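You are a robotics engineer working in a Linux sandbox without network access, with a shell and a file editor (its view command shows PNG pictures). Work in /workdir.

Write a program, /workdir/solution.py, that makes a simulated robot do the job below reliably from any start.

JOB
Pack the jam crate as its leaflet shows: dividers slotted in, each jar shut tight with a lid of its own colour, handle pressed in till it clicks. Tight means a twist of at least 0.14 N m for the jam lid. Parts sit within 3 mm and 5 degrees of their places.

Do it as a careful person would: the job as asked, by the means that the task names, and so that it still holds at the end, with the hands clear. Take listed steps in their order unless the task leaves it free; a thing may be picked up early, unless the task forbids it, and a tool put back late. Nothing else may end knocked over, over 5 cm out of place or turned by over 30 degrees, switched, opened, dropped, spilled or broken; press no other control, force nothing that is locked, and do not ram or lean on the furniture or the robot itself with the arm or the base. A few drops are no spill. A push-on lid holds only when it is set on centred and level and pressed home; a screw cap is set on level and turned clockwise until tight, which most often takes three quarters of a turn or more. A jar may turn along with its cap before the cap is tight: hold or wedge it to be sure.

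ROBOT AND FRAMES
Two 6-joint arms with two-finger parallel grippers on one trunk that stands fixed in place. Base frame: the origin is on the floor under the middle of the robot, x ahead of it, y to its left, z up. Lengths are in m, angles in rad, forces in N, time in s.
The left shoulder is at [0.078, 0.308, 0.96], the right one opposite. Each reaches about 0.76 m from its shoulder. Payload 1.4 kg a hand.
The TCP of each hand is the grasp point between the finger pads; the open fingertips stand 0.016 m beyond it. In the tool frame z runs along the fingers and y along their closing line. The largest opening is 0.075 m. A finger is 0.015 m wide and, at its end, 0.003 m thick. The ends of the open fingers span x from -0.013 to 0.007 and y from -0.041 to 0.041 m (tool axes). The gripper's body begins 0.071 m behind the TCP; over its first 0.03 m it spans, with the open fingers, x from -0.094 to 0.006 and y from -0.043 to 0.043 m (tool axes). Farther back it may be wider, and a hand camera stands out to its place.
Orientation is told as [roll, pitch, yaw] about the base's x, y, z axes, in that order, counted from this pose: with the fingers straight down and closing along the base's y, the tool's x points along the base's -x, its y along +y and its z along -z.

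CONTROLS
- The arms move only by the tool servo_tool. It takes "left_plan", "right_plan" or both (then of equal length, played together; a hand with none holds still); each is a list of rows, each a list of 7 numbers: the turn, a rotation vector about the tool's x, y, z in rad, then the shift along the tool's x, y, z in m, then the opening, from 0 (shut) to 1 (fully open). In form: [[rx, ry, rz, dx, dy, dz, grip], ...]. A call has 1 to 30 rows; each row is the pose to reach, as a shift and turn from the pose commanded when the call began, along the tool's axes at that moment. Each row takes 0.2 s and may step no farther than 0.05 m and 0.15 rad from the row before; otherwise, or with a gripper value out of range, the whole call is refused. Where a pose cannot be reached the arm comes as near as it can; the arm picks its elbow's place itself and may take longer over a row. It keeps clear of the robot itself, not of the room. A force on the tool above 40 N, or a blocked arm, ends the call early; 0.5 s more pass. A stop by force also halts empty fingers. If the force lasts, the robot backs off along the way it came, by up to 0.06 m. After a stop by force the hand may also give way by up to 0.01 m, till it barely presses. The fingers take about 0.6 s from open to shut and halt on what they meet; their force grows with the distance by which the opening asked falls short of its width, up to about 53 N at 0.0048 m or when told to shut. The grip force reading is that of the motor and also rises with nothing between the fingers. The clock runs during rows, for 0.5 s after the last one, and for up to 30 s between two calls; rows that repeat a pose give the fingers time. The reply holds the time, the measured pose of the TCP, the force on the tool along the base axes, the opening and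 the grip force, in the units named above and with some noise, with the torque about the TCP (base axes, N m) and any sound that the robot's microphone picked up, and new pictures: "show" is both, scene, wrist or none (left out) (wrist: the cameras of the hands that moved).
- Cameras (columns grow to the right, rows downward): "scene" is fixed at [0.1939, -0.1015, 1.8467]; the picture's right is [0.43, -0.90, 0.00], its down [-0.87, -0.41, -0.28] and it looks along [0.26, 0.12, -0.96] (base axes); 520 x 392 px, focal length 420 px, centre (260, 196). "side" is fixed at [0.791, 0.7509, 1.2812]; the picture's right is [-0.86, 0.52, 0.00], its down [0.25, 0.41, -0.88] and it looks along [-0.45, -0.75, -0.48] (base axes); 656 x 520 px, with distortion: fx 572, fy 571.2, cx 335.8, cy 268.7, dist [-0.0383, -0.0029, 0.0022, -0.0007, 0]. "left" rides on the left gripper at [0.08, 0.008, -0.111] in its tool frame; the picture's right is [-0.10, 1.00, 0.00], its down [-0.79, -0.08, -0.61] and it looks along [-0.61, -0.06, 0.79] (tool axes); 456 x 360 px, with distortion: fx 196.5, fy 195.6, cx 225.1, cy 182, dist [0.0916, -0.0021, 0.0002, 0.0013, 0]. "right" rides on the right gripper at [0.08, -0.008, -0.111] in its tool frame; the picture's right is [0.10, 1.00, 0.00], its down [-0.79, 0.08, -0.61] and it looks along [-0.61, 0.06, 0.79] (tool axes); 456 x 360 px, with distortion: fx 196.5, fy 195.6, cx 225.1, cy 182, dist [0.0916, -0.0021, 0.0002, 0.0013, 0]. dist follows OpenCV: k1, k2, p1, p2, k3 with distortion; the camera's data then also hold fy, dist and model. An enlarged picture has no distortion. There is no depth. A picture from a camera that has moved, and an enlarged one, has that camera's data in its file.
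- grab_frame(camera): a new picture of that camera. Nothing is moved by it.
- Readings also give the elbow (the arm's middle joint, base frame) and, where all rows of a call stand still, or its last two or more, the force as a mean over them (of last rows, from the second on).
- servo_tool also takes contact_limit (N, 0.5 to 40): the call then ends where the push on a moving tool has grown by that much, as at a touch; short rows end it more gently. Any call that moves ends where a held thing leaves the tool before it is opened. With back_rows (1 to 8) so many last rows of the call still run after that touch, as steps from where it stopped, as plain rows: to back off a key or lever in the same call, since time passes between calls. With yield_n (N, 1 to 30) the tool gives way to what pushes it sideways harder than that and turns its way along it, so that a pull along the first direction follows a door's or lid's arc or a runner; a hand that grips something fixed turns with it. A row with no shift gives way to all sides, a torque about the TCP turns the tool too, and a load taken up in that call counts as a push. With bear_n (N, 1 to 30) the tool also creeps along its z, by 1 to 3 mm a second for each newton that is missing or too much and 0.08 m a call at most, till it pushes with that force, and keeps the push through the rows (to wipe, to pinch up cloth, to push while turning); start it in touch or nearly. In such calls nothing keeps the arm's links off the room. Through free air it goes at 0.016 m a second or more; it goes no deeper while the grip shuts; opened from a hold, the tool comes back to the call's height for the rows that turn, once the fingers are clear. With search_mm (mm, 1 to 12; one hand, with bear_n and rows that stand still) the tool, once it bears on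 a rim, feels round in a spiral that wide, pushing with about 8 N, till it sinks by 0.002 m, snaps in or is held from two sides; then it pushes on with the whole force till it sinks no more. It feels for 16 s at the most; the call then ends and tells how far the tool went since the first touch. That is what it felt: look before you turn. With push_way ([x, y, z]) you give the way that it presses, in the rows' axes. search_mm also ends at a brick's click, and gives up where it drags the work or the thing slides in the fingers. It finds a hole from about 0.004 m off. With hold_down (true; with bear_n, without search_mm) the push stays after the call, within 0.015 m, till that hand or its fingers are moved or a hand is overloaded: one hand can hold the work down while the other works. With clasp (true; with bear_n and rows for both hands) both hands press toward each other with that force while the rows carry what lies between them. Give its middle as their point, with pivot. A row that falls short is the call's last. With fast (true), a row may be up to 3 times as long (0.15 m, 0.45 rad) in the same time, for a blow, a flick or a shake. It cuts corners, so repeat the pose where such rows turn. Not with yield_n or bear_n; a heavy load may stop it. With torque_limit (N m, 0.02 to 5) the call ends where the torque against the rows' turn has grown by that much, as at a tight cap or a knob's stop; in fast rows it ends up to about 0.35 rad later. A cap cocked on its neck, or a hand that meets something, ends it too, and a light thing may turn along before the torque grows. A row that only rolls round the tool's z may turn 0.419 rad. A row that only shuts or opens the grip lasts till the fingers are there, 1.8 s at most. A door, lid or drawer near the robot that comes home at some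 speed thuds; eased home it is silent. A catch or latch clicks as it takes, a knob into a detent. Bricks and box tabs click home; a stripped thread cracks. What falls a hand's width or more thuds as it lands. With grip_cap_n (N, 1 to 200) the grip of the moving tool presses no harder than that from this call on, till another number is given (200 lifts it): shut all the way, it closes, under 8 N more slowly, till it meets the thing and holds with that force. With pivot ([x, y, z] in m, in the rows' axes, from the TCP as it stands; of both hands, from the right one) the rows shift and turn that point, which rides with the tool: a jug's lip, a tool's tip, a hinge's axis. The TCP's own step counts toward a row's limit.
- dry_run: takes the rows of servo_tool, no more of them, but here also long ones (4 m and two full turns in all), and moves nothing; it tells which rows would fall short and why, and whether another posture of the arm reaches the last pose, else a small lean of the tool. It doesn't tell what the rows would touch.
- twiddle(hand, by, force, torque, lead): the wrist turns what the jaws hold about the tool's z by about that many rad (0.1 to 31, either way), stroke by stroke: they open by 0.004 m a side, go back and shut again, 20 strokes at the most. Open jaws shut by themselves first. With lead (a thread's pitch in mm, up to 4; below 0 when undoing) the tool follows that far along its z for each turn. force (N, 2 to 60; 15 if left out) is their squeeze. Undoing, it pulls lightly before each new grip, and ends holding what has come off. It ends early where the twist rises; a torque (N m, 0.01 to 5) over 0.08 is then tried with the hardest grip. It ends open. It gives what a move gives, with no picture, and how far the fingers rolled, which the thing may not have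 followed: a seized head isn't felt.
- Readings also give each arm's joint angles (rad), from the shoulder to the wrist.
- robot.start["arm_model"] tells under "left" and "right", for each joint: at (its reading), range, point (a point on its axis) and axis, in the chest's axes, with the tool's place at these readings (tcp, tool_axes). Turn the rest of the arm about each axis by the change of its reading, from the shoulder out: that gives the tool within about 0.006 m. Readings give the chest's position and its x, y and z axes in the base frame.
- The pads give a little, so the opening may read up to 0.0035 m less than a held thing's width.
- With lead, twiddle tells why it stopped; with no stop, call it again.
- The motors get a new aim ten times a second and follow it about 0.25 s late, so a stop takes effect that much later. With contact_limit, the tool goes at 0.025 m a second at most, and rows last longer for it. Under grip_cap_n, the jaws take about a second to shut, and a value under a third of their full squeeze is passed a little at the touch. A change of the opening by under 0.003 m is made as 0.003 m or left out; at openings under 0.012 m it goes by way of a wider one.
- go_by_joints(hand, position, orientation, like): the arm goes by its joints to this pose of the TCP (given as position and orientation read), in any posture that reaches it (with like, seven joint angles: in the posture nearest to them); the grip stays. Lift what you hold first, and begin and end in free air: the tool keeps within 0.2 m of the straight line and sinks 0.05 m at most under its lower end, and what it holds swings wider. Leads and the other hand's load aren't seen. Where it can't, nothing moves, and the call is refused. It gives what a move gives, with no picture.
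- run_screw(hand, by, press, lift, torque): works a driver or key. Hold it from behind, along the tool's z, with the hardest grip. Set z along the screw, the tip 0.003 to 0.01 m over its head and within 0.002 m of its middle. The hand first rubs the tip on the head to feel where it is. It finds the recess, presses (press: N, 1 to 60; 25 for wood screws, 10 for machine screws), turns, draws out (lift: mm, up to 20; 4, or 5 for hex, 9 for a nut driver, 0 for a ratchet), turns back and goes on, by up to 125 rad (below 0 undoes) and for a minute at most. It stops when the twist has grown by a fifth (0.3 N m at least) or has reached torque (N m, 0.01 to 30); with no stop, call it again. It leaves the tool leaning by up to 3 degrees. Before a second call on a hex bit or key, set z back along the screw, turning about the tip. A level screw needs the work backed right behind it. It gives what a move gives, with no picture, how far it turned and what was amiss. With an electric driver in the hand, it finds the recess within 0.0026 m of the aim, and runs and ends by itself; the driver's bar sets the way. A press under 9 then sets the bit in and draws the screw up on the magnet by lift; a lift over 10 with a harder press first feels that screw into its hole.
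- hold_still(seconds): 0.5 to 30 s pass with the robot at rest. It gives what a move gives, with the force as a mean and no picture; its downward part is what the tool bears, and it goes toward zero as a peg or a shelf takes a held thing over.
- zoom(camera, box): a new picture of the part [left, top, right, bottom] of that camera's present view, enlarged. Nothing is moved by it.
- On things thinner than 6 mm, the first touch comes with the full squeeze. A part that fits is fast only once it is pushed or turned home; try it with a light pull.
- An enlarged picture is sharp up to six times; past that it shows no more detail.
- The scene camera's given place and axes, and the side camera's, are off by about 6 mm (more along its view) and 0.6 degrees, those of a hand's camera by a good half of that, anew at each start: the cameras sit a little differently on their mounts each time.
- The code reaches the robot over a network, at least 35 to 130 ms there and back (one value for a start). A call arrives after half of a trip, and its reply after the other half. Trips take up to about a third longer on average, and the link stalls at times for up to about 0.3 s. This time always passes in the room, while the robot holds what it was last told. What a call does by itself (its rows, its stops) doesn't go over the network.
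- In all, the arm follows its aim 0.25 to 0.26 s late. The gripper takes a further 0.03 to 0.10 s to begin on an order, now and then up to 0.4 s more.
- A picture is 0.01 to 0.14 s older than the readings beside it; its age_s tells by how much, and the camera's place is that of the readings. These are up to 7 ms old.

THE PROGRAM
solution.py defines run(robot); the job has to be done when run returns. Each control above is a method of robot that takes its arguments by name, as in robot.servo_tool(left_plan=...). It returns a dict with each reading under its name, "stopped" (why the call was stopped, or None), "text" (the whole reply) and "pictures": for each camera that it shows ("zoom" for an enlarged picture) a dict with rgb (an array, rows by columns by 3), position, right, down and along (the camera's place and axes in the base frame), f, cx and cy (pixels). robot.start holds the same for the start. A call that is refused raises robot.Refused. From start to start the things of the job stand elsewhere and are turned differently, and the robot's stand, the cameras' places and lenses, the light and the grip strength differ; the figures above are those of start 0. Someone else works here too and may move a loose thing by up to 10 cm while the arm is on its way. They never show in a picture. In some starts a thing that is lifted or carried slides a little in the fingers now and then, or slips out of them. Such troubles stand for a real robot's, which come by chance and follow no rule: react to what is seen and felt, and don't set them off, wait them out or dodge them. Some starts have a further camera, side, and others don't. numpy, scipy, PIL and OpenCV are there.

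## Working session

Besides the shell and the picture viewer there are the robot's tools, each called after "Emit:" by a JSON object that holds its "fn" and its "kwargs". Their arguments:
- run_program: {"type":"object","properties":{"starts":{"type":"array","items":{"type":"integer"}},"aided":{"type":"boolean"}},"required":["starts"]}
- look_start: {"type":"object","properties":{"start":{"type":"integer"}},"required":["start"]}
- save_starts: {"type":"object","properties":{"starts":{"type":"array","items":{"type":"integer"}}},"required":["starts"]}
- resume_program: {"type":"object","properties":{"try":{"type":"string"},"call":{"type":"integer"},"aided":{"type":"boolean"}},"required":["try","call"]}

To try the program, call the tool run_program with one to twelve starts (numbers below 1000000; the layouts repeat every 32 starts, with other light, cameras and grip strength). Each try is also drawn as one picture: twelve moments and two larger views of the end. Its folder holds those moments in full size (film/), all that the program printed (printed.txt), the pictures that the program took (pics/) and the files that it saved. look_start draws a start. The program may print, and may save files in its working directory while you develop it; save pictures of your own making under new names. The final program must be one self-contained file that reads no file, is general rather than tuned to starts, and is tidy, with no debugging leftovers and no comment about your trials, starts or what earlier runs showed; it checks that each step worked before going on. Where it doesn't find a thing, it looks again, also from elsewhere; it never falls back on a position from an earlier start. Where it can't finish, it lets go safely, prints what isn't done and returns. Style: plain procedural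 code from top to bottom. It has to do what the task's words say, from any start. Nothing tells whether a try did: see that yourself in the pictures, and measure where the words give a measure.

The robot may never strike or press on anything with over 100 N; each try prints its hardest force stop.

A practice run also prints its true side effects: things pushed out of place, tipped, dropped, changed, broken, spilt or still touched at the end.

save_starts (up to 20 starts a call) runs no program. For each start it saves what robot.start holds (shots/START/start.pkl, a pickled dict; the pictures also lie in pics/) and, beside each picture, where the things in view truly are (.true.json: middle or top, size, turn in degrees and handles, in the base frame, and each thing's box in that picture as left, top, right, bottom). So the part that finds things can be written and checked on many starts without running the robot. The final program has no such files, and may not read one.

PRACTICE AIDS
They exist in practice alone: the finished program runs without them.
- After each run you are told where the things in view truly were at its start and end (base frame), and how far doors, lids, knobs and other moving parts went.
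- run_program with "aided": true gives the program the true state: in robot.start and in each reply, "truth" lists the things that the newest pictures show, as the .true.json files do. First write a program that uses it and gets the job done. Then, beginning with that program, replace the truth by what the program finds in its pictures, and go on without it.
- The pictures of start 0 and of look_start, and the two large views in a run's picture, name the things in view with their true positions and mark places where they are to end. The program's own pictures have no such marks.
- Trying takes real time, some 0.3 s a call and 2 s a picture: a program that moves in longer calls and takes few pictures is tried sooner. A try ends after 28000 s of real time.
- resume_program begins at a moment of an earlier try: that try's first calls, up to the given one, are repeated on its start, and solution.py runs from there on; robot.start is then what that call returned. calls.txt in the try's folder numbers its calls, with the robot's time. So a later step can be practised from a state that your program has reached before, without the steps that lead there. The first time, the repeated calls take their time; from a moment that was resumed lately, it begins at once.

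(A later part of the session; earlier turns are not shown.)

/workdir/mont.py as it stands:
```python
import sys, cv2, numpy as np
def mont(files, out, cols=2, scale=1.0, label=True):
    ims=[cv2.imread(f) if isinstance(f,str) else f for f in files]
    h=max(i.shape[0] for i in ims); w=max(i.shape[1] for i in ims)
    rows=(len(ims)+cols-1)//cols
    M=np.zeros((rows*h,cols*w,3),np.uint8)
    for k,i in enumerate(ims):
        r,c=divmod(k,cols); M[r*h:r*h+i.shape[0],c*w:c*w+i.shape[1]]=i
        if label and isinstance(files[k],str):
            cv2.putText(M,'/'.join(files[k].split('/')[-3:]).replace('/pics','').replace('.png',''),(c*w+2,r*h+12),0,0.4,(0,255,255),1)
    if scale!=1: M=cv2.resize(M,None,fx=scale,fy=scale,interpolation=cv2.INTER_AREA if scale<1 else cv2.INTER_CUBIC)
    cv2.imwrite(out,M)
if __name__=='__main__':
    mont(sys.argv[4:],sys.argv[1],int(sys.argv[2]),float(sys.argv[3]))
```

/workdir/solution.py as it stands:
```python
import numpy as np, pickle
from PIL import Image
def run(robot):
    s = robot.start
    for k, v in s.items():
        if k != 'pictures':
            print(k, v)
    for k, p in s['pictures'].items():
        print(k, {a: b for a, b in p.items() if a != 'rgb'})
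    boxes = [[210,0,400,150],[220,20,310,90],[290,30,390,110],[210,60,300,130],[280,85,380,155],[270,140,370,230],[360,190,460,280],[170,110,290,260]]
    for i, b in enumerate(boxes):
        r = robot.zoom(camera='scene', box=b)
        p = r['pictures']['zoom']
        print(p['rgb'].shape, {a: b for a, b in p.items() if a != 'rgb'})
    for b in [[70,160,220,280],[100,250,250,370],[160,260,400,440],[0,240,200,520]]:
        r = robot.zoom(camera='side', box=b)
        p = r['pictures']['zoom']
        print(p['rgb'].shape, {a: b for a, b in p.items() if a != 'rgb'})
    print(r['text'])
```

View /workdir/v/a.png

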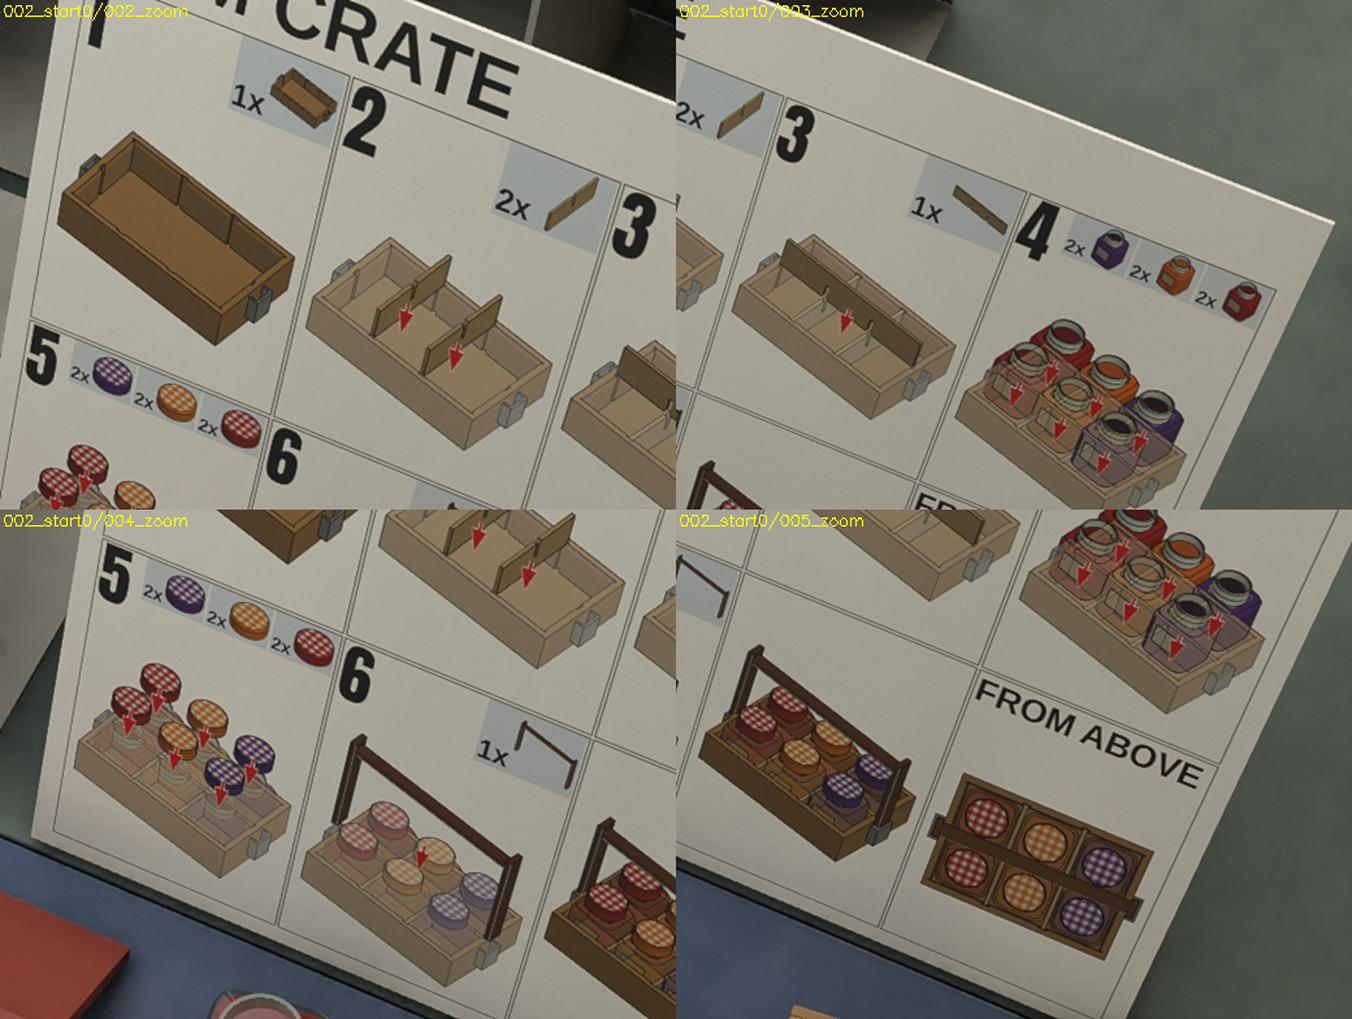

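View /workdir/v/b.png

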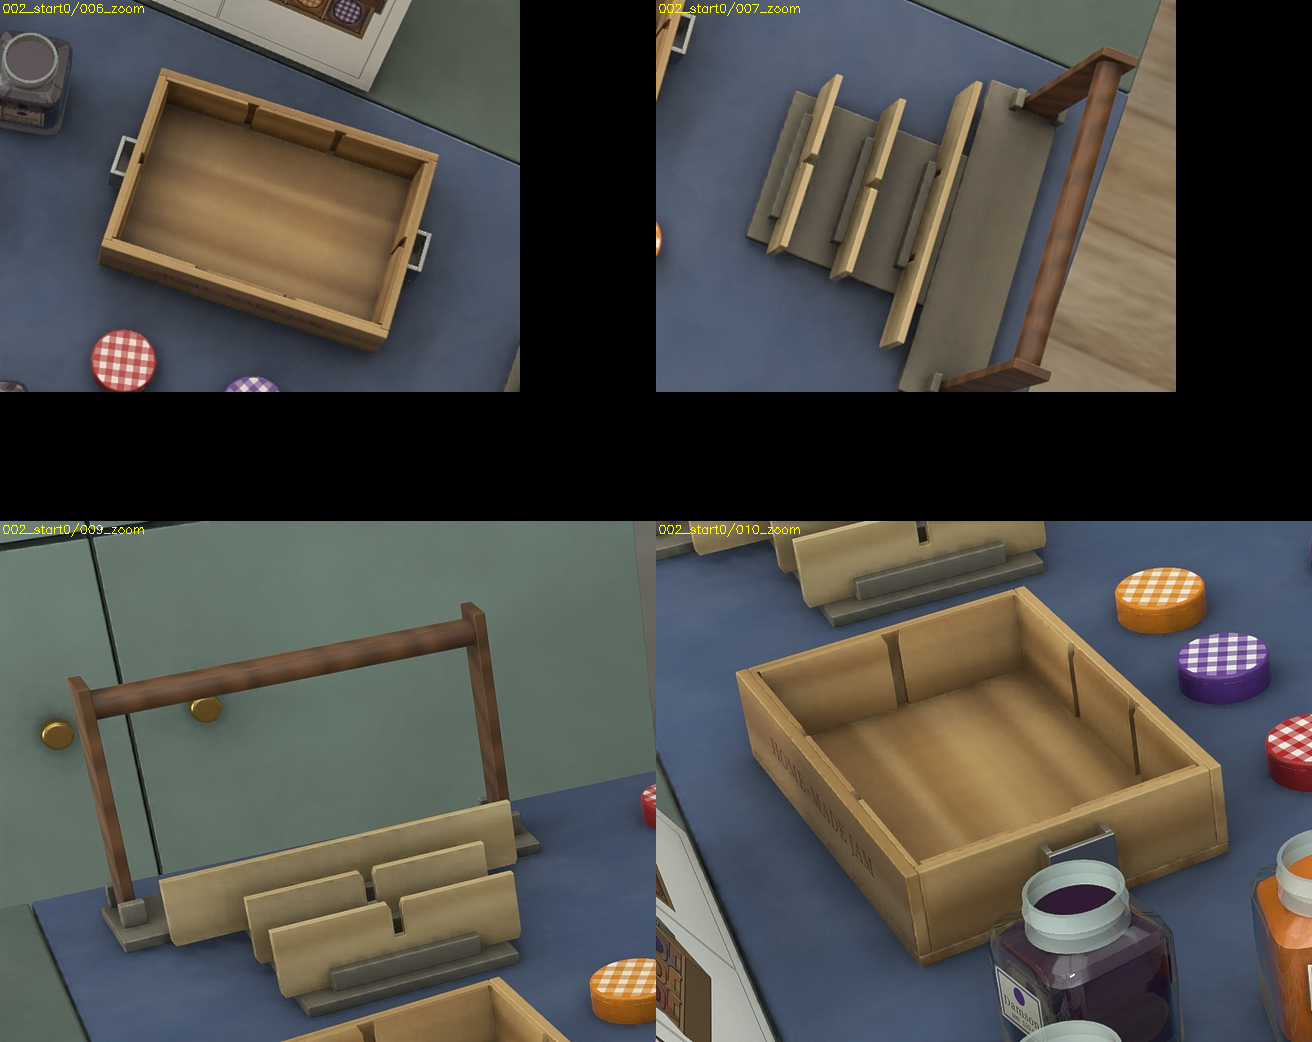

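```bash
cd /workdir; python3 mont.py v/a.png 3 0.9 shots/{1,2,3,4,5,6,7,8,9}/pics/000_scene.png; cat > t1.py <<'EOF'
import pickle, json, numpy as np, glob
for s in range(16):
    d=pickle.load(open(f'shots/{s}/start.pkl','rb'))
    T={}
    for c in d['pictures']:
        for t in json.load(open(f'shots/{s}/pics/000_{c}.true.json'))['things']:
            T[(t['name'],tuple(t['centre']))]=t
    p=d['pictures']['scene']
    print(s, list(d['pictures']), np.round(p['position'],2), p['f'], p['rgb'].shape, 'chest',d['chest position'], len(T))
    print('   ', ' '.join(f"{t['name'].replace(' jam jar','').replace('jam ','').replace(' divider','')[:5]}({t['centre'][0]:.2f},{t['centre'][1]:.2f},{t['yaw']:.0f})" for t in T.values()), 'z',list(T.values())[0]['foot_top_z'], list(T.values())[0]['size'])
EOF
python3 t1.py
```

```text
0 ['scene', 'right', 'left', 'side'] [ 0.19 -0.1   1.85] 420.2 (392, 520, 3) chest [0.0001, 0.0001, 0.9601] 16
    crate(0.60,-0.11,-84) short(0.57,-0.30,3) short(0.57,-0.34,3) long(0.57,-0.38,3) straw(0.43,0.08,-98) straw(0.65,0.15,8) apric(0.54,0.09,-10) apric(0.41,0.18,179) damso(0.62,0.06,-76) damso(0.40,-0.01,26) lid(0.48,-0.06,-73) lid(0.39,-0.41,-166) lid(0.35,0.07,-41) lid(0.49,-0.22,148) lid(0.39,-0.22,-11) lid(0.48,-0.15,-23) z [0.74, 0.78] [0.201, 0.125, 0.04]
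1 ['scene', 'right', 'left', 'side'] [0.21 0.13 1.81] 425.7 (392, 520, 3) chest [0.0001, 0.0, 0.9599] 16
    crate(0.52,-0.08,-90) short(0.53,-0.24,2) short(0.53,-0.28,2) long(0.53,-0.32,2) straw(0.39,0.10,-115) straw(0.57,0.09,149) apric(0.48,0.07,-93) apric(0.31,0.10,-167) damso(0.37,0.21,-16) damso(0.55,0.19,-13) lid(0.39,-0.10,-126) lid(0.33,-0.35,0) lid(0.34,-0.00,46) lid(0.41,-0.17,89) lid(0.35,-0.28,-22) lid(0.62,-0.17,-165) z [0.74, 0.78] [0.201, 0.125, 0.04]
2 ['scene', 'right', 'left', 'side'] [0.61 0.1  1.77] 438.3 (392, 520, 3) chest [0.0001, 0.0001, 0.96] 16
    crate(0.51,0.02,-87) short(0.52,-0.12,-3) short(0.52,-0.16,-3) long(0.52,-0.20,-3) straw(0.39,0.21,-49) straw(0.60,0.30,31) apric(0.47,0.20,-74) apric(0.36,0.31,176) damso(0.60,0.18,74) damso(0.49,0.30,-69) lid(0.62,0.02,17) lid(0.33,0.03,94) lid(0.40,0.02,-89) lid(0.65,-0.05,-55) lid(0.36,-0.10,-65) lid(0.38,0.13,-170) z [0.74, 0.78] [0.201, 0.125, 0.04]
3 ['scene', 'right', 'left', 'side'] [0.13 0.08 2.17] 538.5 (392, 520, 3) chest [0.0002, 0.0, 0.96] 16
    crate(0.60,0.03,79) short(0.56,-0.14,10) short(0.57,-0.18,10) long(0.57,-0.22,10) straw(0.37,0.11,-35) straw(0.59,0.32,74) apric(0.56,0.18,-94) apric(0.41,0.32,138) damso(0.64,0.22,2) damso(0.49,0.26,24) lid(0.45,-0.02,-106) lid(0.40,-0.25,9) lid(0.45,0.10,-123) lid(0.40,-0.11,160) lid(0.40,-0.18,-32) lid(0.38,-0.03,111) z [0.74, 0.78] [0.201, 0.125, 0.04]
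4 ['scene', 'right', 'left', 'side'] [ 0.7  -0.06  1.73] 507.1 (392, 520, 3) chest [0.0001, 0.0, 0.9601] 16
    crate(0.46,-0.09,-89) short(0.45,-0.24,5) short(0.46,-0.28,5) long(0.46,-0.33,5) straw(0.35,0.10,-99) straw(0.51,0.20,84) apric(0.35,0.02,19) apric(0.31,0.21,-170) damso(0.49,0.12,-86) damso(0.42,0.20,-3) lid(0.27,0.07,46) lid(0.28,-0.36,-107) lid(0.58,-0.17,99) lid(0.57,-0.06,150) lid(0.33,-0.15,115) lid(0.31,-0.08,-179) z [0.74, 0.78] [0.201, 0.125, 0.04]
5 ['scene', 'right', 'left', 'side'] [ 0.16 -0.24  1.77] 458.5 (392, 520, 3) chest [0.0001, 0.0001, 0.9601] 16
    crate(0.51,-0.04,-93) short(0.52,-0.18,-2) short(0.52,-0.23,-2) long(0.52,-0.27,-2) straw(0.46,0.12,-118) straw(0.52,0.21,74) apric(0.37,0.14,84) apric(0.41,0.25,-152) damso(0.61,0.12,176) damso(0.60,0.22,0) lid(0.37,-0.06,96) lid(0.33,-0.32,-121) lid(0.61,-0.11,77) lid(0.34,-0.14,-43) lid(0.37,-0.23,-38) lid(0.36,0.02,-71) z [0.74, 0.78] [0.201, 0.125, 0.04]
6 ['scene', 'right', 'left', 'side'] [ 0.11 -0.07  1.81] 453.4 (392, 520, 3) chest [-0.0001, 0.0, 0.9601] 16
    crate(0.47,-0.04,-90) short(0.47,-0.20,0) short(0.47,-0.24,0) long(0.47,-0.28,0) straw(0.34,0.11,77) straw(0.44,0.25,-82) apric(0.35,-0.04,152) apric(0.34,0.27,-74) damso(0.45,0.12,84) damso(0.58,-0.09,-176) lid(0.53,0.15,176) lid(0.33,-0.16,169) lid(0.26,0.09,-114) lid(0.26,-0.01,4) lid(0.29,-0.23,-36) lid(0.35,0.20,-174) z [0.74, 0.78] [0.201, 0.125, 0.04]
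7 ['scene', 'right', 'left', 'side'] [ 0.64 -0.13  2.1 ] 538.5 (392, 520, 3) chest [0.0001, -0.0, 0.9599] 16
    crate(0.48,-0.01,8) short(0.48,-0.14,3) short(0.48,-0.18,3) long(0.49,-0.22,3) straw(0.29,0.28,-33) straw(0.54,0.30,-96) apric(0.41,0.21,66) apric(0.36,0.12,96) damso(0.56,0.16,-81) damso(0.44,0.30,-15) lid(0.55,0.23,-180) lid(0.30,-0.25,-88) lid(0.48,0.11,150) lid(0.30,-0.08,-23) lid(0.30,-0.16,-22) lid(0.30,0.03,-172) z [0.74, 0.78] [0.201, 0.125, 0.04]
8 ['scene', 'right', 'left', 'side'] [0.71 0.07 1.75] 417.7 (392, 520, 3) chest [0.0, 0.0001, 0.9598] 16
    crate(0.55,-0.10,-91) short(0.54,-0.25,-2) short(0.54,-0.29,-2) long(0.54,-0.33,-2) straw(0.41,0.09,-56) straw(0.56,0.23,-102) apric(0.66,-0.15,-5) apric(0.48,0.19,92) damso(0.57,0.08,146) damso(0.35,0.20,171) lid(0.38,-0.08,-92) lid(0.36,-0.35,60) lid(0.42,-0.14,1) lid(0.34,-0.18,-47) lid(0.39,-0.28,165) lid(0.37,0.01,-91) z [0.74, 0.78] [0.201, 0.125, 0.04]
9 ['scene', 'right', 'left', 'side'] [0.66 0.15 1.76] 390.5 (392, 520, 3) chest [0.0002, -0.0001, 0.9599] 16
    crate(0.52,-0.08,-90) short(0.53,-0.23,1) short(0.53,-0.27,1) long(0.53,-0.31,1) straw(0.32,0.20,112) straw(0.51,0.21,-57) apric(0.48,0.10,24) apric(0.41,0.22,-137) damso(0.56,0.07,23) damso(0.35,0.11,167) lid(0.41,-0.10,-79) lid(0.37,-0.39,-149) lid(0.33,0.01,-39) lid(0.36,-0.22,-31) lid(0.34,-0.29,-140) lid(0.34,-0.10,-120) z [0.74, 0.78] [0.201, 0.125, 0.04]
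10 ['scene', 'right', 'left', 'side'] [ 0.38 -0.3   1.79] 414.4 (392, 520, 3) chest [-0.0001, -0.0, 0.9601] 16
    crate(0.50,-0.09,-94) short(0.47,-0.24,5) short(0.48,-0.28,5) long(0.48,-0.32,5) straw(0.34,0.07,92) straw(0.51,0.23,85) apric(0.43,0.08,94) apric(0.28,0.20,147) damso(0.55,0.14,6) damso(0.42,0.15,-77) lid(0.29,-0.09,-10) lid(0.29,-0.36,117) lid(0.27,0.01,-130) lid(0.38,-0.15,-20) lid(0.29,-0.28,23) lid(0.36,-0.04,-90) z [0.74, 0.78] [0.201, 0.125, 0.04]
11 ['scene', 'right', 'left', 'side'] [ 0.52 -0.14  1.8 ] 400.8 (392, 520, 3) chest [0.0, 0.0002, 0.96] 16
    crate(0.53,0.01,-90) short(0.54,-0.15,-2) short(0.54,-0.19,-2) long(0.53,-0.23,-2) straw(0.42,0.18,100) straw(0.60,0.32,90) apric(0.47,0.28,177) apric(0.35,0.30,17) damso(0.50,0.18,-120) damso(0.39,0.03,-8) lid(0.33,0.00,-90) lid(0.34,-0.24,-64) lid(0.31,0.20,54) lid(0.34,-0.07,-33) lid(0.35,-0.14,-15) lid(0.42,0.10,114) z [0.74, 0.78] [0.201, 0.125, 0.04]
12 ['scene', 'right', 'left', 'side'] [0.6  0.   2.18] 538.5 (392, 520, 3) chest [0.0, 0.0001, 0.9602] 16
    crate(0.52,0.01,7) short(0.54,-0.21,-1) short(0.54,-0.25,-1) long(0.54,-0.29,-1) straw(0.36,0.04,-175) straw(0.56,0.26,-7) apric(0.48,0.13,-92) apric(0.39,0.28,-83) damso(0.57,0.18,-96) damso(0.47,0.23,-132) lid(0.37,-0.06,-104) lid(0.35,-0.32,146) lid(0.56,-0.11,31) lid(0.38,-0.14,-44) lid(0.34,-0.23,-1) lid(0.37,0.20,127) z [0.74, 0.78] [0.201, 0.125, 0.04]
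13 ['scene', 'right', 'left', 'side'] [0.24 0.06 1.85] 426.6 (392, 520, 3) chest [-0.0, -0.0001, 0.9601] 16
    crate(0.62,-0.09,92) short(0.58,-0.25,0) short(0.58,-0.29,0) long(0.58,-0.33,0) straw(0.48,0.00,24) straw(0.39,0.06,-139) apric(0.47,0.11,13) apric(0.60,0.11,-102) damso(0.41,0.23,4) damso(0.52,-0.09,177) lid(0.38,0.17,1) lid(0.41,-0.35,-77) lid(0.36,-0.09,-81) lid(0.47,-0.16,-30) lid(0.42,-0.27,162) lid(0.43,-0.10,80) z [0.74, 0.78] [0.201, 0.125, 0.04]
14 ['scene', 'right', 'left', 'side'] [ 0.2  -0.04  1.84] 387.5 (392, 520, 3) chest [0.0, 0.0001, 0.9599] 16
    crate(0.55,-0.04,-86) short(0.58,-0.20,-6) short(0.57,-0.24,-6) long(0.57,-0.28,-6) straw(0.41,0.03,-100) straw(0.60,0.26,93) apric(0.55,0.13,124) apric(0.44,0.12,134) damso(0.66,0.16,-98) damso(0.52,0.24,-67) lid(0.42,-0.23,100) lid(0.42,-0.08,-4) lid(0.39,0.23,44) lid(0.40,-0.16,134) lid(0.36,-0.29,109) lid(0.66,-0.08,4) z [0.74, 0.78] [0.201, 0.125, 0.04]
15 ['scene', 'right', 'left', 'side'] [ 0.75 -0.11  1.75] 517.4 (392, 520, 3) chest [0.0001, 0.0, 0.9602] 16
    crate(0.53,-0.11,-92) short(0.52,-0.26,8) short(0.53,-0.30,8) long(0.53,-0.34,8) straw(0.40,0.02,-128) straw(0.59,0.14,48) apric(0.40,0.13,-156) apric(0.32,0.12,-165) damso(0.58,0.06,93) damso(0.49,0.14,135) lid(0.37,-0.25,157) lid(0.35,-0.43,-2) lid(0.39,-0.17,-68) lid(0.37,-0.09,137) lid(0.35,-0.33,0) lid(0.47,0.06,97) z [0.74, 0.78] [0.201, 0.125, 0.04]
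```

View /workdir/v/a.png

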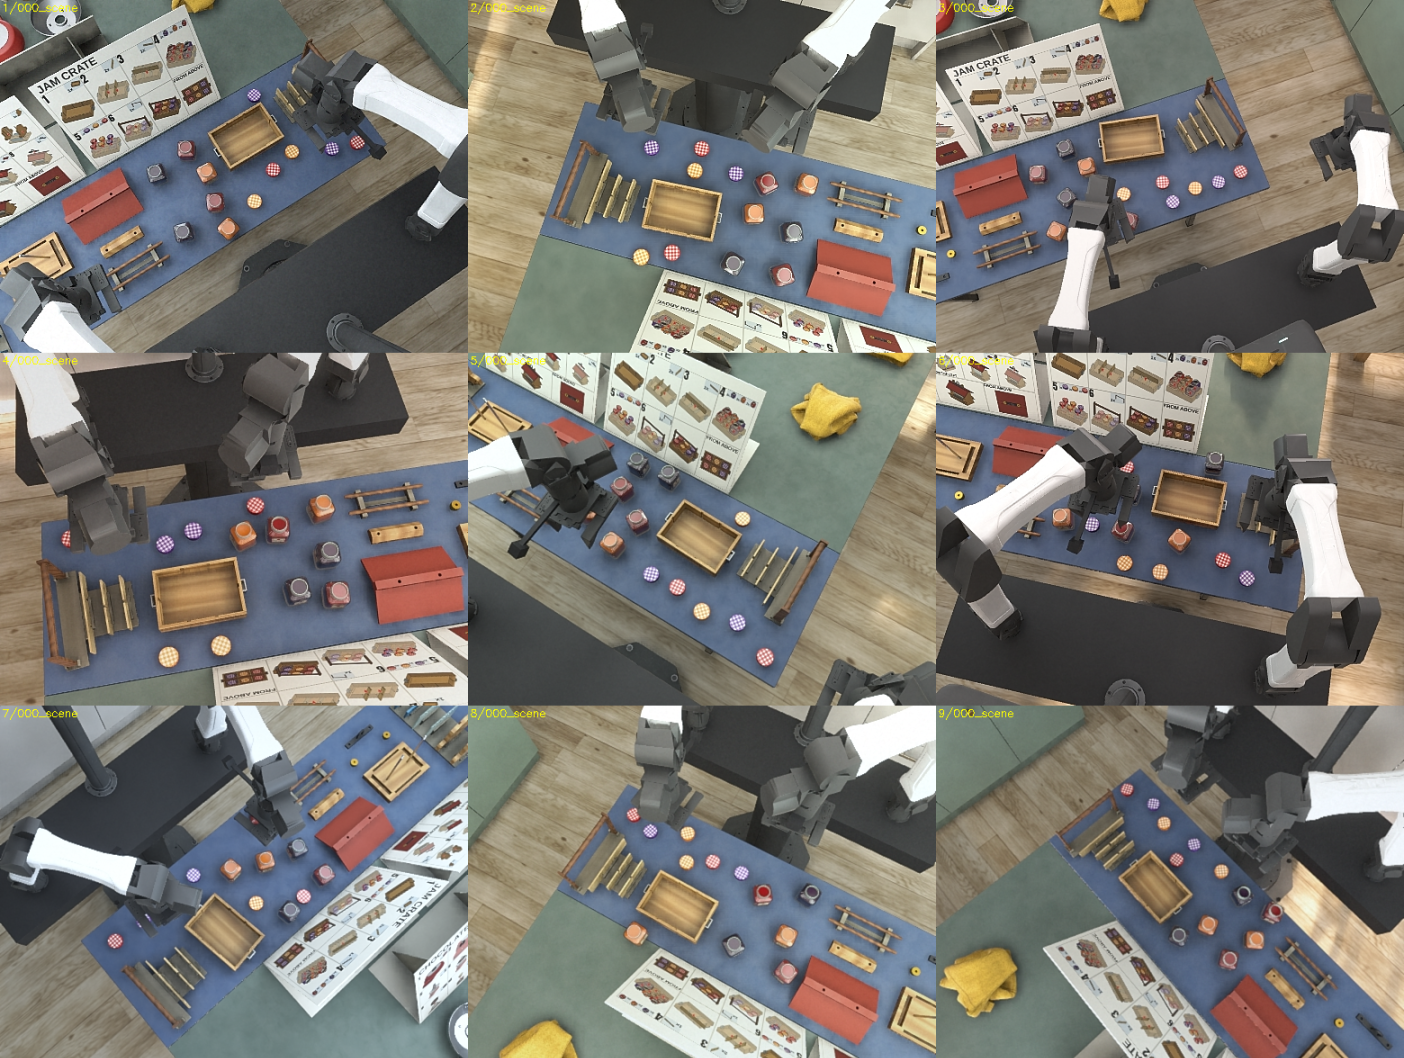

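```bash
cd /workdir; cat > t2.py <<'EOF'
import pickle, numpy as np
from scipy.spatial.transform import Rotation as Rot
np.set_printoptions(precision=4,suppress=True,linewidth=160)
def fk(m,q):
    R=np.eye(3); t=np.zeros(3); pts=[];axs=[]
    for i in range(7):
        a=np.array(m['axis'][i]);p=np.array(m['point'][i])
        pts.append(R@p+t);axs.append(R@a)
        if np.linalg.norm(a)<.5: continue
        r=Rot.from_rotvec(a/np.linalg.norm(a)*(q[i]-m['at'][i])).as_matrix()
        t=t+R@(p-r@p); R=R@r
    return R@np.array(m['tcp'])+t, R@np.array(m['tool_axes']).T, np.array(pts),np.array(axs)
for s in [0,5]:
  d=pickle.load(open(f'shots/{s}/start.pkl','rb'))
  for h in ['left','right']:
    m=d['arm_model'][h]
    p,R,pts,axs=fk(m,[0,0,0,np.pi/2,np.pi/2,np.pi/2,0])
    print(s,h,p,R.ravel());
    if s==0: print(np.hstack([pts,axs]))
for s in range(16):
  d=pickle.load(open(f'shots/{s}/start.pkl','rb'))
  print(s,d['left_position'],d['right_position'],[ (c,d['pictures'][c]['rgb'].shape[:2],d['pictures'][c]['f']) for c in ('left','right')], np.round(d['pictures']['side']['position'],2))
EOF
python3 t2.py
```

```text
0 left [0.281  0.3    0.0837] [-1.      0.0001 -0.0001  0.0001  1.     -0.      0.0001  0.     -1.    ]
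[[ 0.06    0.3    -0.0409  0.      0.     -1.    ]
 [ 0.08    0.3     0.      0.0001  1.      0.    ]
 [ 0.08    0.3     0.      0.      0.      0.    ]
 [ 0.0799  0.3     0.264   0.0001  1.      0.    ]
 [ 0.325   0.3     0.324   0.0001  1.     -0.    ]
 [ 0.3645  0.3     0.25    1.     -0.0001 -0.0001]
 [ 0.325   0.3     0.2147  0.0001  0.      1.    ]]
0 right [ 0.281  -0.2999  0.0837] [-1.     -0.0002 -0.0002 -0.0001  1.      0.      0.0002  0.     -1.    ]
[[ 0.06   -0.3    -0.0409  0.      0.      1.    ]
 [ 0.08   -0.3     0.     -0.0001  1.      0.    ]
 [ 0.08   -0.3     0.      0.      0.      0.    ]
 [ 0.08   -0.3     0.264  -0.0001  1.     -0.    ]
 [ 0.3251 -0.3     0.324  -0.0001  1.     -0.    ]
 [ 0.3645 -0.3     0.25   -1.     -0.      0.0003]
 [ 0.325  -0.3     0.2146 -0.0002  0.     -1.    ]]
5 left [0.281  0.2999 0.0837] [-1.     -0.     -0.0002  0.      1.     -0.      0.0002 -0.     -1.    ]
5 right [ 0.281  -0.3     0.0837] [-1.     -0.     -0.0002 -0.0001  1.     -0.0001  0.0002 -0.     -1.    ]
0 [0.2871, 0.4261, 1.0105] [0.2333, -0.494, 0.9989] [('left', (360, 456), 196.5), ('right', (360, 456), 196.5)] [0.79 0.75 1.28]
1 [0.2756, 0.4394, 0.9611] [0.3373, -0.206, 0.9644] [('left', (360, 456), 196.5), ('right', (360, 456), 196.5)] [-0.   -1.15  1.12]
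2 [0.2844, 0.1755, 0.9952] [0.3133, -0.1134, 0.9645] [('left', (360, 456), 196.5), ('right', (360, 456), 196.5)] [0.27 0.85 1.24]
3 [0.2883, 0.171, 0.994] [0.2752, -0.4453, 0.9636] [('left', (360, 456), 196.5), ('right', (360, 456), 196.5)] [0.17 0.81 1.24]
4 [0.2644, 0.0652, 0.9641] [0.3346, -0.21, 0.964] [('left', (360, 456), 196.5), ('right', (360, 456), 196.5)] [0.2  0.71 1.27]
5 [0.3043, 0.1362, 0.9912] [0.2577, -0.4686, 0.9632] [('left', (360, 456), 196.5), ('right', (360, 456), 196.5)] [0.07 1.09 1.23]
6 [0.3126, 0.123, 0.9643] [0.3589, -0.22, 0.964] [('left', (360, 456), 196.5), ('right', (360, 456), 196.5)] [0.15 0.88 1.07]
7 [0.3321, 0.2146, 0.9972] [0.3212, -0.0954, 0.9654] [('left', (360, 456), 196.5), ('right', (360, 456), 196.5)] [0.29 0.89 1.05]
8 [0.2646, 0.0737, 0.9845] [0.3484, -0.1863, 0.9642] [('left', (360, 456), 196.5), ('right', (360, 456), 196.5)] [0.01 0.74 1.06]
9 [0.268, 0.0509, 0.991] [0.2956, -0.1552, 1.0285] [('left', (360, 456), 196.5), ('right', (360, 456), 196.5)] [-0.04 -1.24  1.19]
10 [0.3075, 0.1302, 0.9646] [0.3362, -0.2078, 0.9646] [('left', (360, 456), 196.5), ('right', (360, 456), 196.5)] [ 0.11 -0.9   1.18]
11 [0.3628, 0.2526, 0.9643] [0.2639, -0.0785, 1.0185] [('left', (360, 456), 196.5), ('right', (360, 456), 196.5)] [0.15 0.92 1.06]
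12 [0.2982, 0.1545, 0.9998] [0.2709, -0.4555, 0.9638] [('left', (360, 456), 196.5), ('right', (360, 456), 196.5)] [0.04 0.75 1.06]
13 [0.2709, 0.046, 0.9658] [0.228, -0.4991, 0.9645] [('left', (360, 456), 196.5), ('right', (360, 456), 196.5)] [0.14 0.78 1.14]
14 [0.2553, 0.4719, 0.9631] [0.2667, -0.4543, 1.0111] [('left', (360, 456), 196.5), ('right', (360, 456), 196.5)] [0.6  0.88 1.24]
15 [0.3176, 0.1088, 0.9643] [0.3513, -0.1789, 0.9638] [('left', (360, 456), 196.5), ('right', (360, 456), 196.5)] [ 0.15 -0.91  1.24]
```

```bash
cd /workdir
mkdir -p dev; cat > dev/kin0.py <<'EOF'
import numpy as np, pickle
from scipy.spatial.transform import Rotation as Rot
DOWN = np.diag([-1.0, 1.0, -1.0])
def rv(v): return Rot.from_rotvec(v).as_matrix()
def pose(R, p):
    T = np.eye(4); T[:3, :3] = R; T[:3, 3] = p
    return T
def inv(T): return pose(T[:3, :3].T, -T[:3, :3].T @ T[:3, 3])
def tool(p, yaw=0.0, pitch=0.0):
    return pose(rv([0, 0, yaw]) @ rv([0, -pitch, 0]) @ DOWN, p)
def read(r, h):
    return pose(Rot.from_euler('xyz', r[h + '_orientation']).as_matrix() @ DOWN, r[h + '_position'])
class Log:
    def __init__(s, robot):
        s.robot = robot; s.start = robot.start; s.Refused = robot.Refused; s.log = []; s.n = 0; s.tag = None
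    def __getattr__(s, name):
        f = getattr(s.robot, name)
        def g(**k):
            r = f(**k); s.n += 1
            e = {a: b for a, b in r.items() if a != 'pictures'}
            e['pictures'] = {c: {a: b for a, b in p.items() if a != 'rgb'} for c, p in (r.get('pictures') or {}).items()}
            s.log.append(dict(n=s.n, name=name, args=k, reply=e, tag=s.tag))
            return r
        return g
    def save(s): pickle.dump(dict(log=s.log, start={a: b for a, b in s.start.items() if a != 'pictures'}), open('log.pkl', 'wb'))
CMD = {}; GRIP = {'left': 1.0, 'right': 1.0}
def go(robot, h, T, grip=None, step=0.04, hold=0, **k):
    if grip is not None: GRIP[h] = grip
    D = inv(CMD[h]) @ T
    w = Rot.from_matrix(D[:3, :3]).as_rotvec(); d = D[:3, 3]
    n = int(max(1, np.ceil(np.linalg.norm(d) / step), np.ceil(np.linalg.norm(w) / 0.12)))
    rows = [[*map(float, w * min(i, n) / n), *map(float, d * min(i, n) / n), GRIP[h]] for i in range(1, n + 1 + hold)]
    r = robot.servo_tool(**{h + '_plan': rows}, **k)
    CMD[h] = T
    return r
def err(r, h):
    M = read(r, h); return np.round((M[:3, 3] - CMD[h][:3, 3]) * 1000, 1), np.round(np.degrees(Rot.from_matrix(M[:3, :3] @ CMD[h][:3, :3].T).as_rotvec()), 2)
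EOF
cat > dev/e1.py <<'EOF'
import time
def run(robot):
    robot = Log(robot)
    for h in ('left', 'right'): CMD[h] = read(robot.start, h)
    t0=time.time()
    r = robot.dry_run(right_plan=[[0,0,0,-0.3,0,0,1],[0,0,0,-0.5,0,0,1]]); print(r['text']); print({k:v for k,v in r.items() if k not in('text','pictures')})
    r = go(robot, 'left', tool([0.25, 0.5, 0.98], 0.6)); print(r['text']); print(err(r,'left'))
    r = go(robot, 'right', tool([0.25, -0.5, 0.98], -0.6)); print(err(r,'right'))
    r = robot.grab_frame(camera='scene'); print(r['text']); print(list(r))
    T = {t['name']: t for t in robot.start['truth']}
    c = np.array(T['jam crate']['centre'])
    h = 'right'
    for p, yaw, pitch in [(c+[0,0,0.15],0,0.2),(c+[0,0,0.08],0,0.1),(c+[0,0,0.04],0,0.0),(c+[0,0,0.04],0,0.4),(c+[0,0,0.04],1.57,0.0),(c+[0,0,0.08],1.57,0.4),(c+[0,0,0.08],-1.2,0.0),(c+[0,0,0.08],0.5,0.0)]:
        r = go(robot, h, tool(p, yaw, pitch)); print(time.time()-t0, r['t'], r['stopped'], err(r, h), r[h+'_wrist_force'], r[h+'_wrist_torque'], r[h+'_joint angles'])
        robot.grab_frame(camera=h)
        robot.zoom(camera=h, box=[114,60,342,240])
    for g in (0.5, 0.1, 0.0):
        r = go(robot, h, CMD[h], grip=g); print(r[h+'_grip_width'], r[h+'_grasp_force'])
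        robot.zoom(camera=h, box=[114,90,342,270])
    robot.grab_frame(camera='scene')
    robot.grab_frame(camera='side')
    robot.save()
EOF
cat dev/kin0.py dev/e1.py > solution.py
```

```text
(no output)
```

Emit:
{"fn": "run_program", "kwargs": {"starts": [4], "aided": true}}

```text
start 4: the program ran to its end; ended at 31 s after 36 calls; force stops 0; side effects: none; picture: runs/003_start4/film.png
truly, at the start (base frame, m): jam crate middle [0.461, -0.09, 0.76], turned -89.0 degrees; short divider middle [0.454, -0.245, 0.763], turned 5.0 degrees; short divider middle [0.458, -0.285, 0.763], turned 5.0 degrees; long divider middle [0.461, -0.325, 0.763], turned 5.0 degrees; strawberry jam jar middle [0.347, 0.103, 0.773], turned -99.0 degrees; strawberry jam jar middle [0.512, 0.195, 0.773], turned 84.0 degrees; apricot jam jar middle [0.348, 0.024, 0.773], turned 19.0 degrees; apricot jam jar middle [0.312, 0.21, 0.773], turned -170.0 degrees; damson jam jar middle [0.491, 0.115, 0.773], turned -86.0 degrees; damson jam jar middle [0.423, 0.197, 0.773], turned -3.0 degrees; jam lid middle [0.273, 0.067, 0.747], turned 46.0 degrees; jam lid middle [0.285, -0.356, 0.747], turned -107.0 degrees; jam lid middle [0.577, -0.17, 0.747], turned 99.0 degrees; jam lid middle [0.573, -0.061, 0.747], turned 150.0 degrees; jam lid middle [0.334, -0.149, 0.747], turned 115.0 degrees; jam lid middle [0.312, -0.083, 0.747], turned -179.0 degrees
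truly, at the end (base frame, m): jam crate middle [0.461, -0.09, 0.76], turned -89.0 degrees; short divider middle [0.454, -0.245, 0.763], turned 5.0 degrees; short divider middle [0.458, -0.285, 0.763], turned 5.0 degrees; long divider middle [0.461, -0.325, 0.763], turned 5.0 degrees; strawberry jam jar middle [0.347, 0.103, 0.773], turned -99.0 degrees; strawberry jam jar middle [0.512, 0.195, 0.773], turned 84.0 degrees; apricot jam jar middle [0.348, 0.024, 0.773], turned 19.0 degrees; apricot jam jar middle [0.312, 0.21, 0.773], turned -170.0 degrees; damson jam jar middle [0.491, 0.115, 0.773], turned -86.0 degrees; damson jam jar middle [0.423, 0.197, 0.773], turned -3.0 degrees; jam lid middle [0.273, 0.067, 0.747], turned 46.0 degrees; jam lid middle [0.285, -0.356, 0.747], turned -107.0 degrees; jam lid middle [0.577, -0.17, 0.747], turned 99.0 degrees; jam lid middle [0.573, -0.061, 0.747], turned 150.0 degrees; jam lid middle [0.334, -0.149, 0.747], turned 115.0 degrees; jam lid middle [0.312, -0.083, 0.747], turned -179.0 degrees
name': 'jam lid', 'centre': [0.312, -0.083, 0.747], 'size': [0.04, 0.04, 0.014], 'yaw': -179.0, 'tilt': 0, 'foot_top_z': [0.74, 0.754]}]}
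t: 2.9
left_position: [0.248, 0.4993, 0.9799]
left_orientation: [0.004, -0.005, 0.6]
left_wrist_force: [-4.3, -6.0, -4.6]
left_wrist_torque: [0.16, -0.04, 0.0]
left_grip_width: 0.075
left_grasp_force: 0.1
left_joint angles: [-0.784, 0.166, 0.0, 1.644, 1.326, 1.574, -0.183]
left_elbow: [0.1049, 0.345, 1.2199]
right_position: [0.3346, -0.2099, 0.964]
right_orientation: [0.009, -0.002, -0.002]
right_wrist_force: [-1.3, -0.4, -0.3]
right_wrist_torque: [0.02, 0.02, 0.03]
right_grip_width: 0.075
right_grasp_force: 0.0
right_joint angles: [0.272, 0.222, 0.0, 1.641, 1.274, 1.564, 0.272]
right_elbow: [0.1349, -0.279, 1.2181]
left joints allow a turn about the tool's z of: [1.92, -2.269]
chest position: [0.0001, 0.0, 0.9601]
chest axes: [[1.0, 0.0, 0.0], [0.0, 1.0, 0.0], [0.0, 0.0, 1.0]]
(array([-2. , -0.7, -0.1]), array([ 0.35, -0.11,  0.  ]))
(array([-0.4, -2.2, -0.6]), array([-0.16, -0.03, -0.  ]))
taken
['stopped', 'text', 'taken', 'truth', 'pictures']
3.2730324268341064 8.2 None (array([-1.3,  0.2,  0.2]), array([ 0.51, -0.34,  0.1 ])) [-7.6, -4.6, -2.5] [0.02, -0.03, 0.04] [0.471, 0.714, 0.0, 1.115, 1.122, 1.656, 0.463]
4.857706308364868 9.5 None (array([-0.9,  0.4,  2.2]), array([ 0.  , -0.06,  0.  ])) [-8.1, -3.6, 0.6] [-0.08, 0.07, -0.06] [0.457, 0.866, 0.0, 1.126, 1.059, 1.616, 0.456]
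5.987951040267944 10.5 None (array([-2. , -0.4, -0.5]), array([-0.11,  0.11, -0.11])) [-11.2, -4.2, -0.8] [0.0, -0.11, -0.02] [0.442, 1.021, 0.0, 1.021, 1.101, 1.571, 0.443]
7.325516939163208 12.2 None (array([-1.4, -0.6, -2.2]), array([0.11, 0.4 , 0.16])) [4.4, 2.3, -0.9] [-0.02, 0.11, 0.02] [0.506, 0.686, 0.0, 1.649, 0.457, 1.754, 0.471]
9.320747375488281 16.1 None (array([ 0.6, -0.3,  2. ]), array([ 0.29, -0.29, -0.29])) [-7.7, -5.6, -0.1] [0.08, -0.12, -0.04] [0.562, 0.935, 0.0, 1.175, 1.025, 1.569, -1.004]
10.680169105529785 17.7 None (array([-0.9,  0. , -2. ]), array([-0.23,  0.26, -0.12])) [8.5, 4.7, -0.9] [-0.15, 0.05, -0.09] [0.435, 0.703, 0.0, 1.431, 0.838, 1.211, -1.101]
13.36084270477295 23.4 None (array([0.6, 1.1, 1.6]), array([ 0.29, -0.44,  0.17])) [5.2, 3.2, -0.2] [-0.05, 0.04, 0.07] [0.386, 0.778, 0.0, 1.297, 1.058, 1.569, 1.583]
15.51809024810791 27.2 None (array([0.9, 0. , 1.8]), array([ 0.16, -0.3 , -0.34])) [2.1, 1.9, 0.8] [0.02, 0.07, -0.06] [0.482, 1.016, 0.0, 0.86, 1.26, 1.571, -0.012]
0.0381 0.0
0.0079 0.1
0.0 40.8
```

```bash
cd /workdir; D=$(ls -d runs/* | tail -1); ls $D $D/pics | tr '\n' ' '; cut -c1-400 $D/printed.txt | head -70; head -5 $D/calls.txt | cut -c1-200
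```

```text
runs/003_start4: calls.txt film film.png log.pkl pics printed.txt solution.py  runs/003_start4/pics: 000_left.json 000_left.png 000_right.json 000_right.png 000_scene.json 000_scene.png 000_side.json 000_side.png 005_scene.json 005_scene.png 007_right.json 007_right.png 008_zoom.json 008_zoom.png 010_right.json 010_right.png 011_zoom.json 011_zoom.png 014_right.json 014_right.png 015_zoom.json 015_zoom.png 017_right.json 017_right.png 018_zoom.json 018_zoom.png 021_right.json 021_right.png 022_zoom.json 022_zoom.png 024_right.json 024_right.png 025_zoom.json 025_zoom.png 028_right.json 028_right.png 029_zoom.json 029_zoom.png 031_right.json 031_right.png 032_zoom.json 032_zoom.png 035_zoom.json 035_zoom.png 037_zoom.json 037_zoom.png 039_zoom.json 039_zoom.png 040_scene.json 040_scene.png 041_side.json 041_side.png right hand would fall short: row 1, 2 (row 1: joint 4 at its end (1 is at the shoulder); short by 0.179 m and 0.0 rad; no clear posture reaches the last pose from here)
{'stopped': None, 'right hand would fall short': 'row 1, 2 (row 1: joint 4 at its end (1 is at the shoulder); short by 0.179 m and 0.0 rad; no clear posture reaches the last pose from here)', 'truth': [{'name': 'jam crate', 'centre': [0.461, -0.09, 0.76], 'size': [0.201, 0.125, 0.04], 'yaw': -89.0, 'tilt': 0, 'foot_top_z': [0.74, 0.78]}, {'name': 'short divider', 'centre': [0.454, -0.245, 0.763], 
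t: 2.9
left_position: [0.248, 0.4993, 0.9799]
left_orientation: [0.004, -0.005, 0.6]
left_wrist_force: [-4.3, -6.0, -4.6]
left_wrist_torque: [0.16, -0.04, 0.0]
left_grip_width: 0.075
left_grasp_force: 0.1
left_joint angles: [-0.784, 0.166, 0.0, 1.644, 1.326, 1.574, -0.183]
left_elbow: [0.1049, 0.345, 1.2199]
right_position: [0.3346, -0.2099, 0.964]
right_orientation: [0.009, -0.002, -0.002]
right_wrist_force: [-1.3, -0.4, -0.3]
right_wrist_torque: [0.02, 0.02, 0.03]
right_grip_width: 0.075
right_grasp_force: 0.0
right_joint angles: [0.272, 0.222, 0.0, 1.641, 1.274, 1.564, 0.272]
right_elbow: [0.1349, -0.279, 1.2181]
left joints allow a turn about the tool's z of: [1.92, -2.269]
chest position: [0.0001, 0.0, 0.9601]
chest axes: [[1.0, 0.0, 0.0], [0.0, 1.0, 0.0], [0.0, 0.0, 1.0]]
(array([-2. , -0.7, -0.1]), array([ 0.35, -0.11,  0.  ]))
(array([-0.4, -2.2, -0.6]), array([-0.16, -0.03, -0.  ]))
taken
['stopped', 'text', 'taken', 'truth', 'pictures']
3.2730324268341064 8.2 None (array([-1.3,  0.2,  0.2]), array([ 0.51, -0.34,  0.1 ])) [-7.6, -4.6, -2.5] [0.02, -0.03, 0.04] [0.471, 0.714, 0.0, 1.115, 1.122, 1.656, 0.463]
4.857706308364868 9.5 None (array([-0.9,  0.4,  2.2]), array([ 0.  , -0.06,  0.  ])) [-8.1, -3.6, 0.6] [-0.08, 0.07, -0.06] [0.457, 0.866, 0.0, 1.126, 1.059, 1.616, 0.456]
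5.987951040267944 10.5 None (array([-2. , -0.4, -0.5]), array([-0.11,  0.11, -0.11])) [-11.2, -4.2, -0.8] [0.0, -0.11, -0.02] [0.442, 1.021, 0.0, 1.021, 1.101, 1.571, 0.443]
7.325516939163208 12.2 None (array([-1.4, -0.6, -2.2]), array([0.11, 0.4 , 0.16])) [4.4, 2.3, -0.9] [-0.02, 0.11, 0.02] [0.506, 0.686, 0.0, 1.649, 0.457, 1.754, 0.471]
9.320747375488281 16.1 None (array([ 0.6, -0.3,  2. ]), array([ 0.29, -0.29, -0.29])) [-7.7, -5.6, -0.1] [0.08, -0.12, -0.04] [0.562, 0.935, 0.0, 1.175, 1.025, 1.569, -1.004]
10.680169105529785 17.7 None (array([-0.9,  0. , -2. ]), array([-0.23,  0.26, -0.12])) [8.5, 4.7, -0.9] [-0.15, 0.05, -0.09] [0.435, 0.703, 0.0, 1.431, 0.838, 1.211, -1.101]
13.36084270477295 23.4 None (array([0.6, 1.1, 1.6]), array([ 0.29, -0.44,  0.17])) [5.2, 3.2, -0.2] [-0.05, 0.04, 0.07] [0.386, 0.778, 0.0, 1.297, 1.058, 1.569, 1.583]
15.51809024810791 27.2 None (array([0.9, 0. , 1.8]), array([ 0.16, -0.3 , -0.34])) [2.1, 1.9, 0.8] [0.02, 0.07, -0.06] [0.482, 1.016, 0.0, 0.86, 1.26, 1.571, -0.012]
0.0381 0.0
0.0079 0.1
0.0 40.8
1 0.1 s dry_run
2 2.9 s servo_tool
3 5.1 s servo_tool
4 5.2 s grab_frame
5 8.2 s servo_tool
```

```bash
cd /workdir; P=runs/003_start4/pics; python3 mont.py v/a.png 3 1 $P/{007_right,014_right,017_right,021_right,015_zoom,022_zoom,035_zoom,037_zoom,039_zoom}.png;  python3 mont.py v/b.png 2 1 $P/040_scene.png $P/041_side.png
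```

```text
(no output)
```

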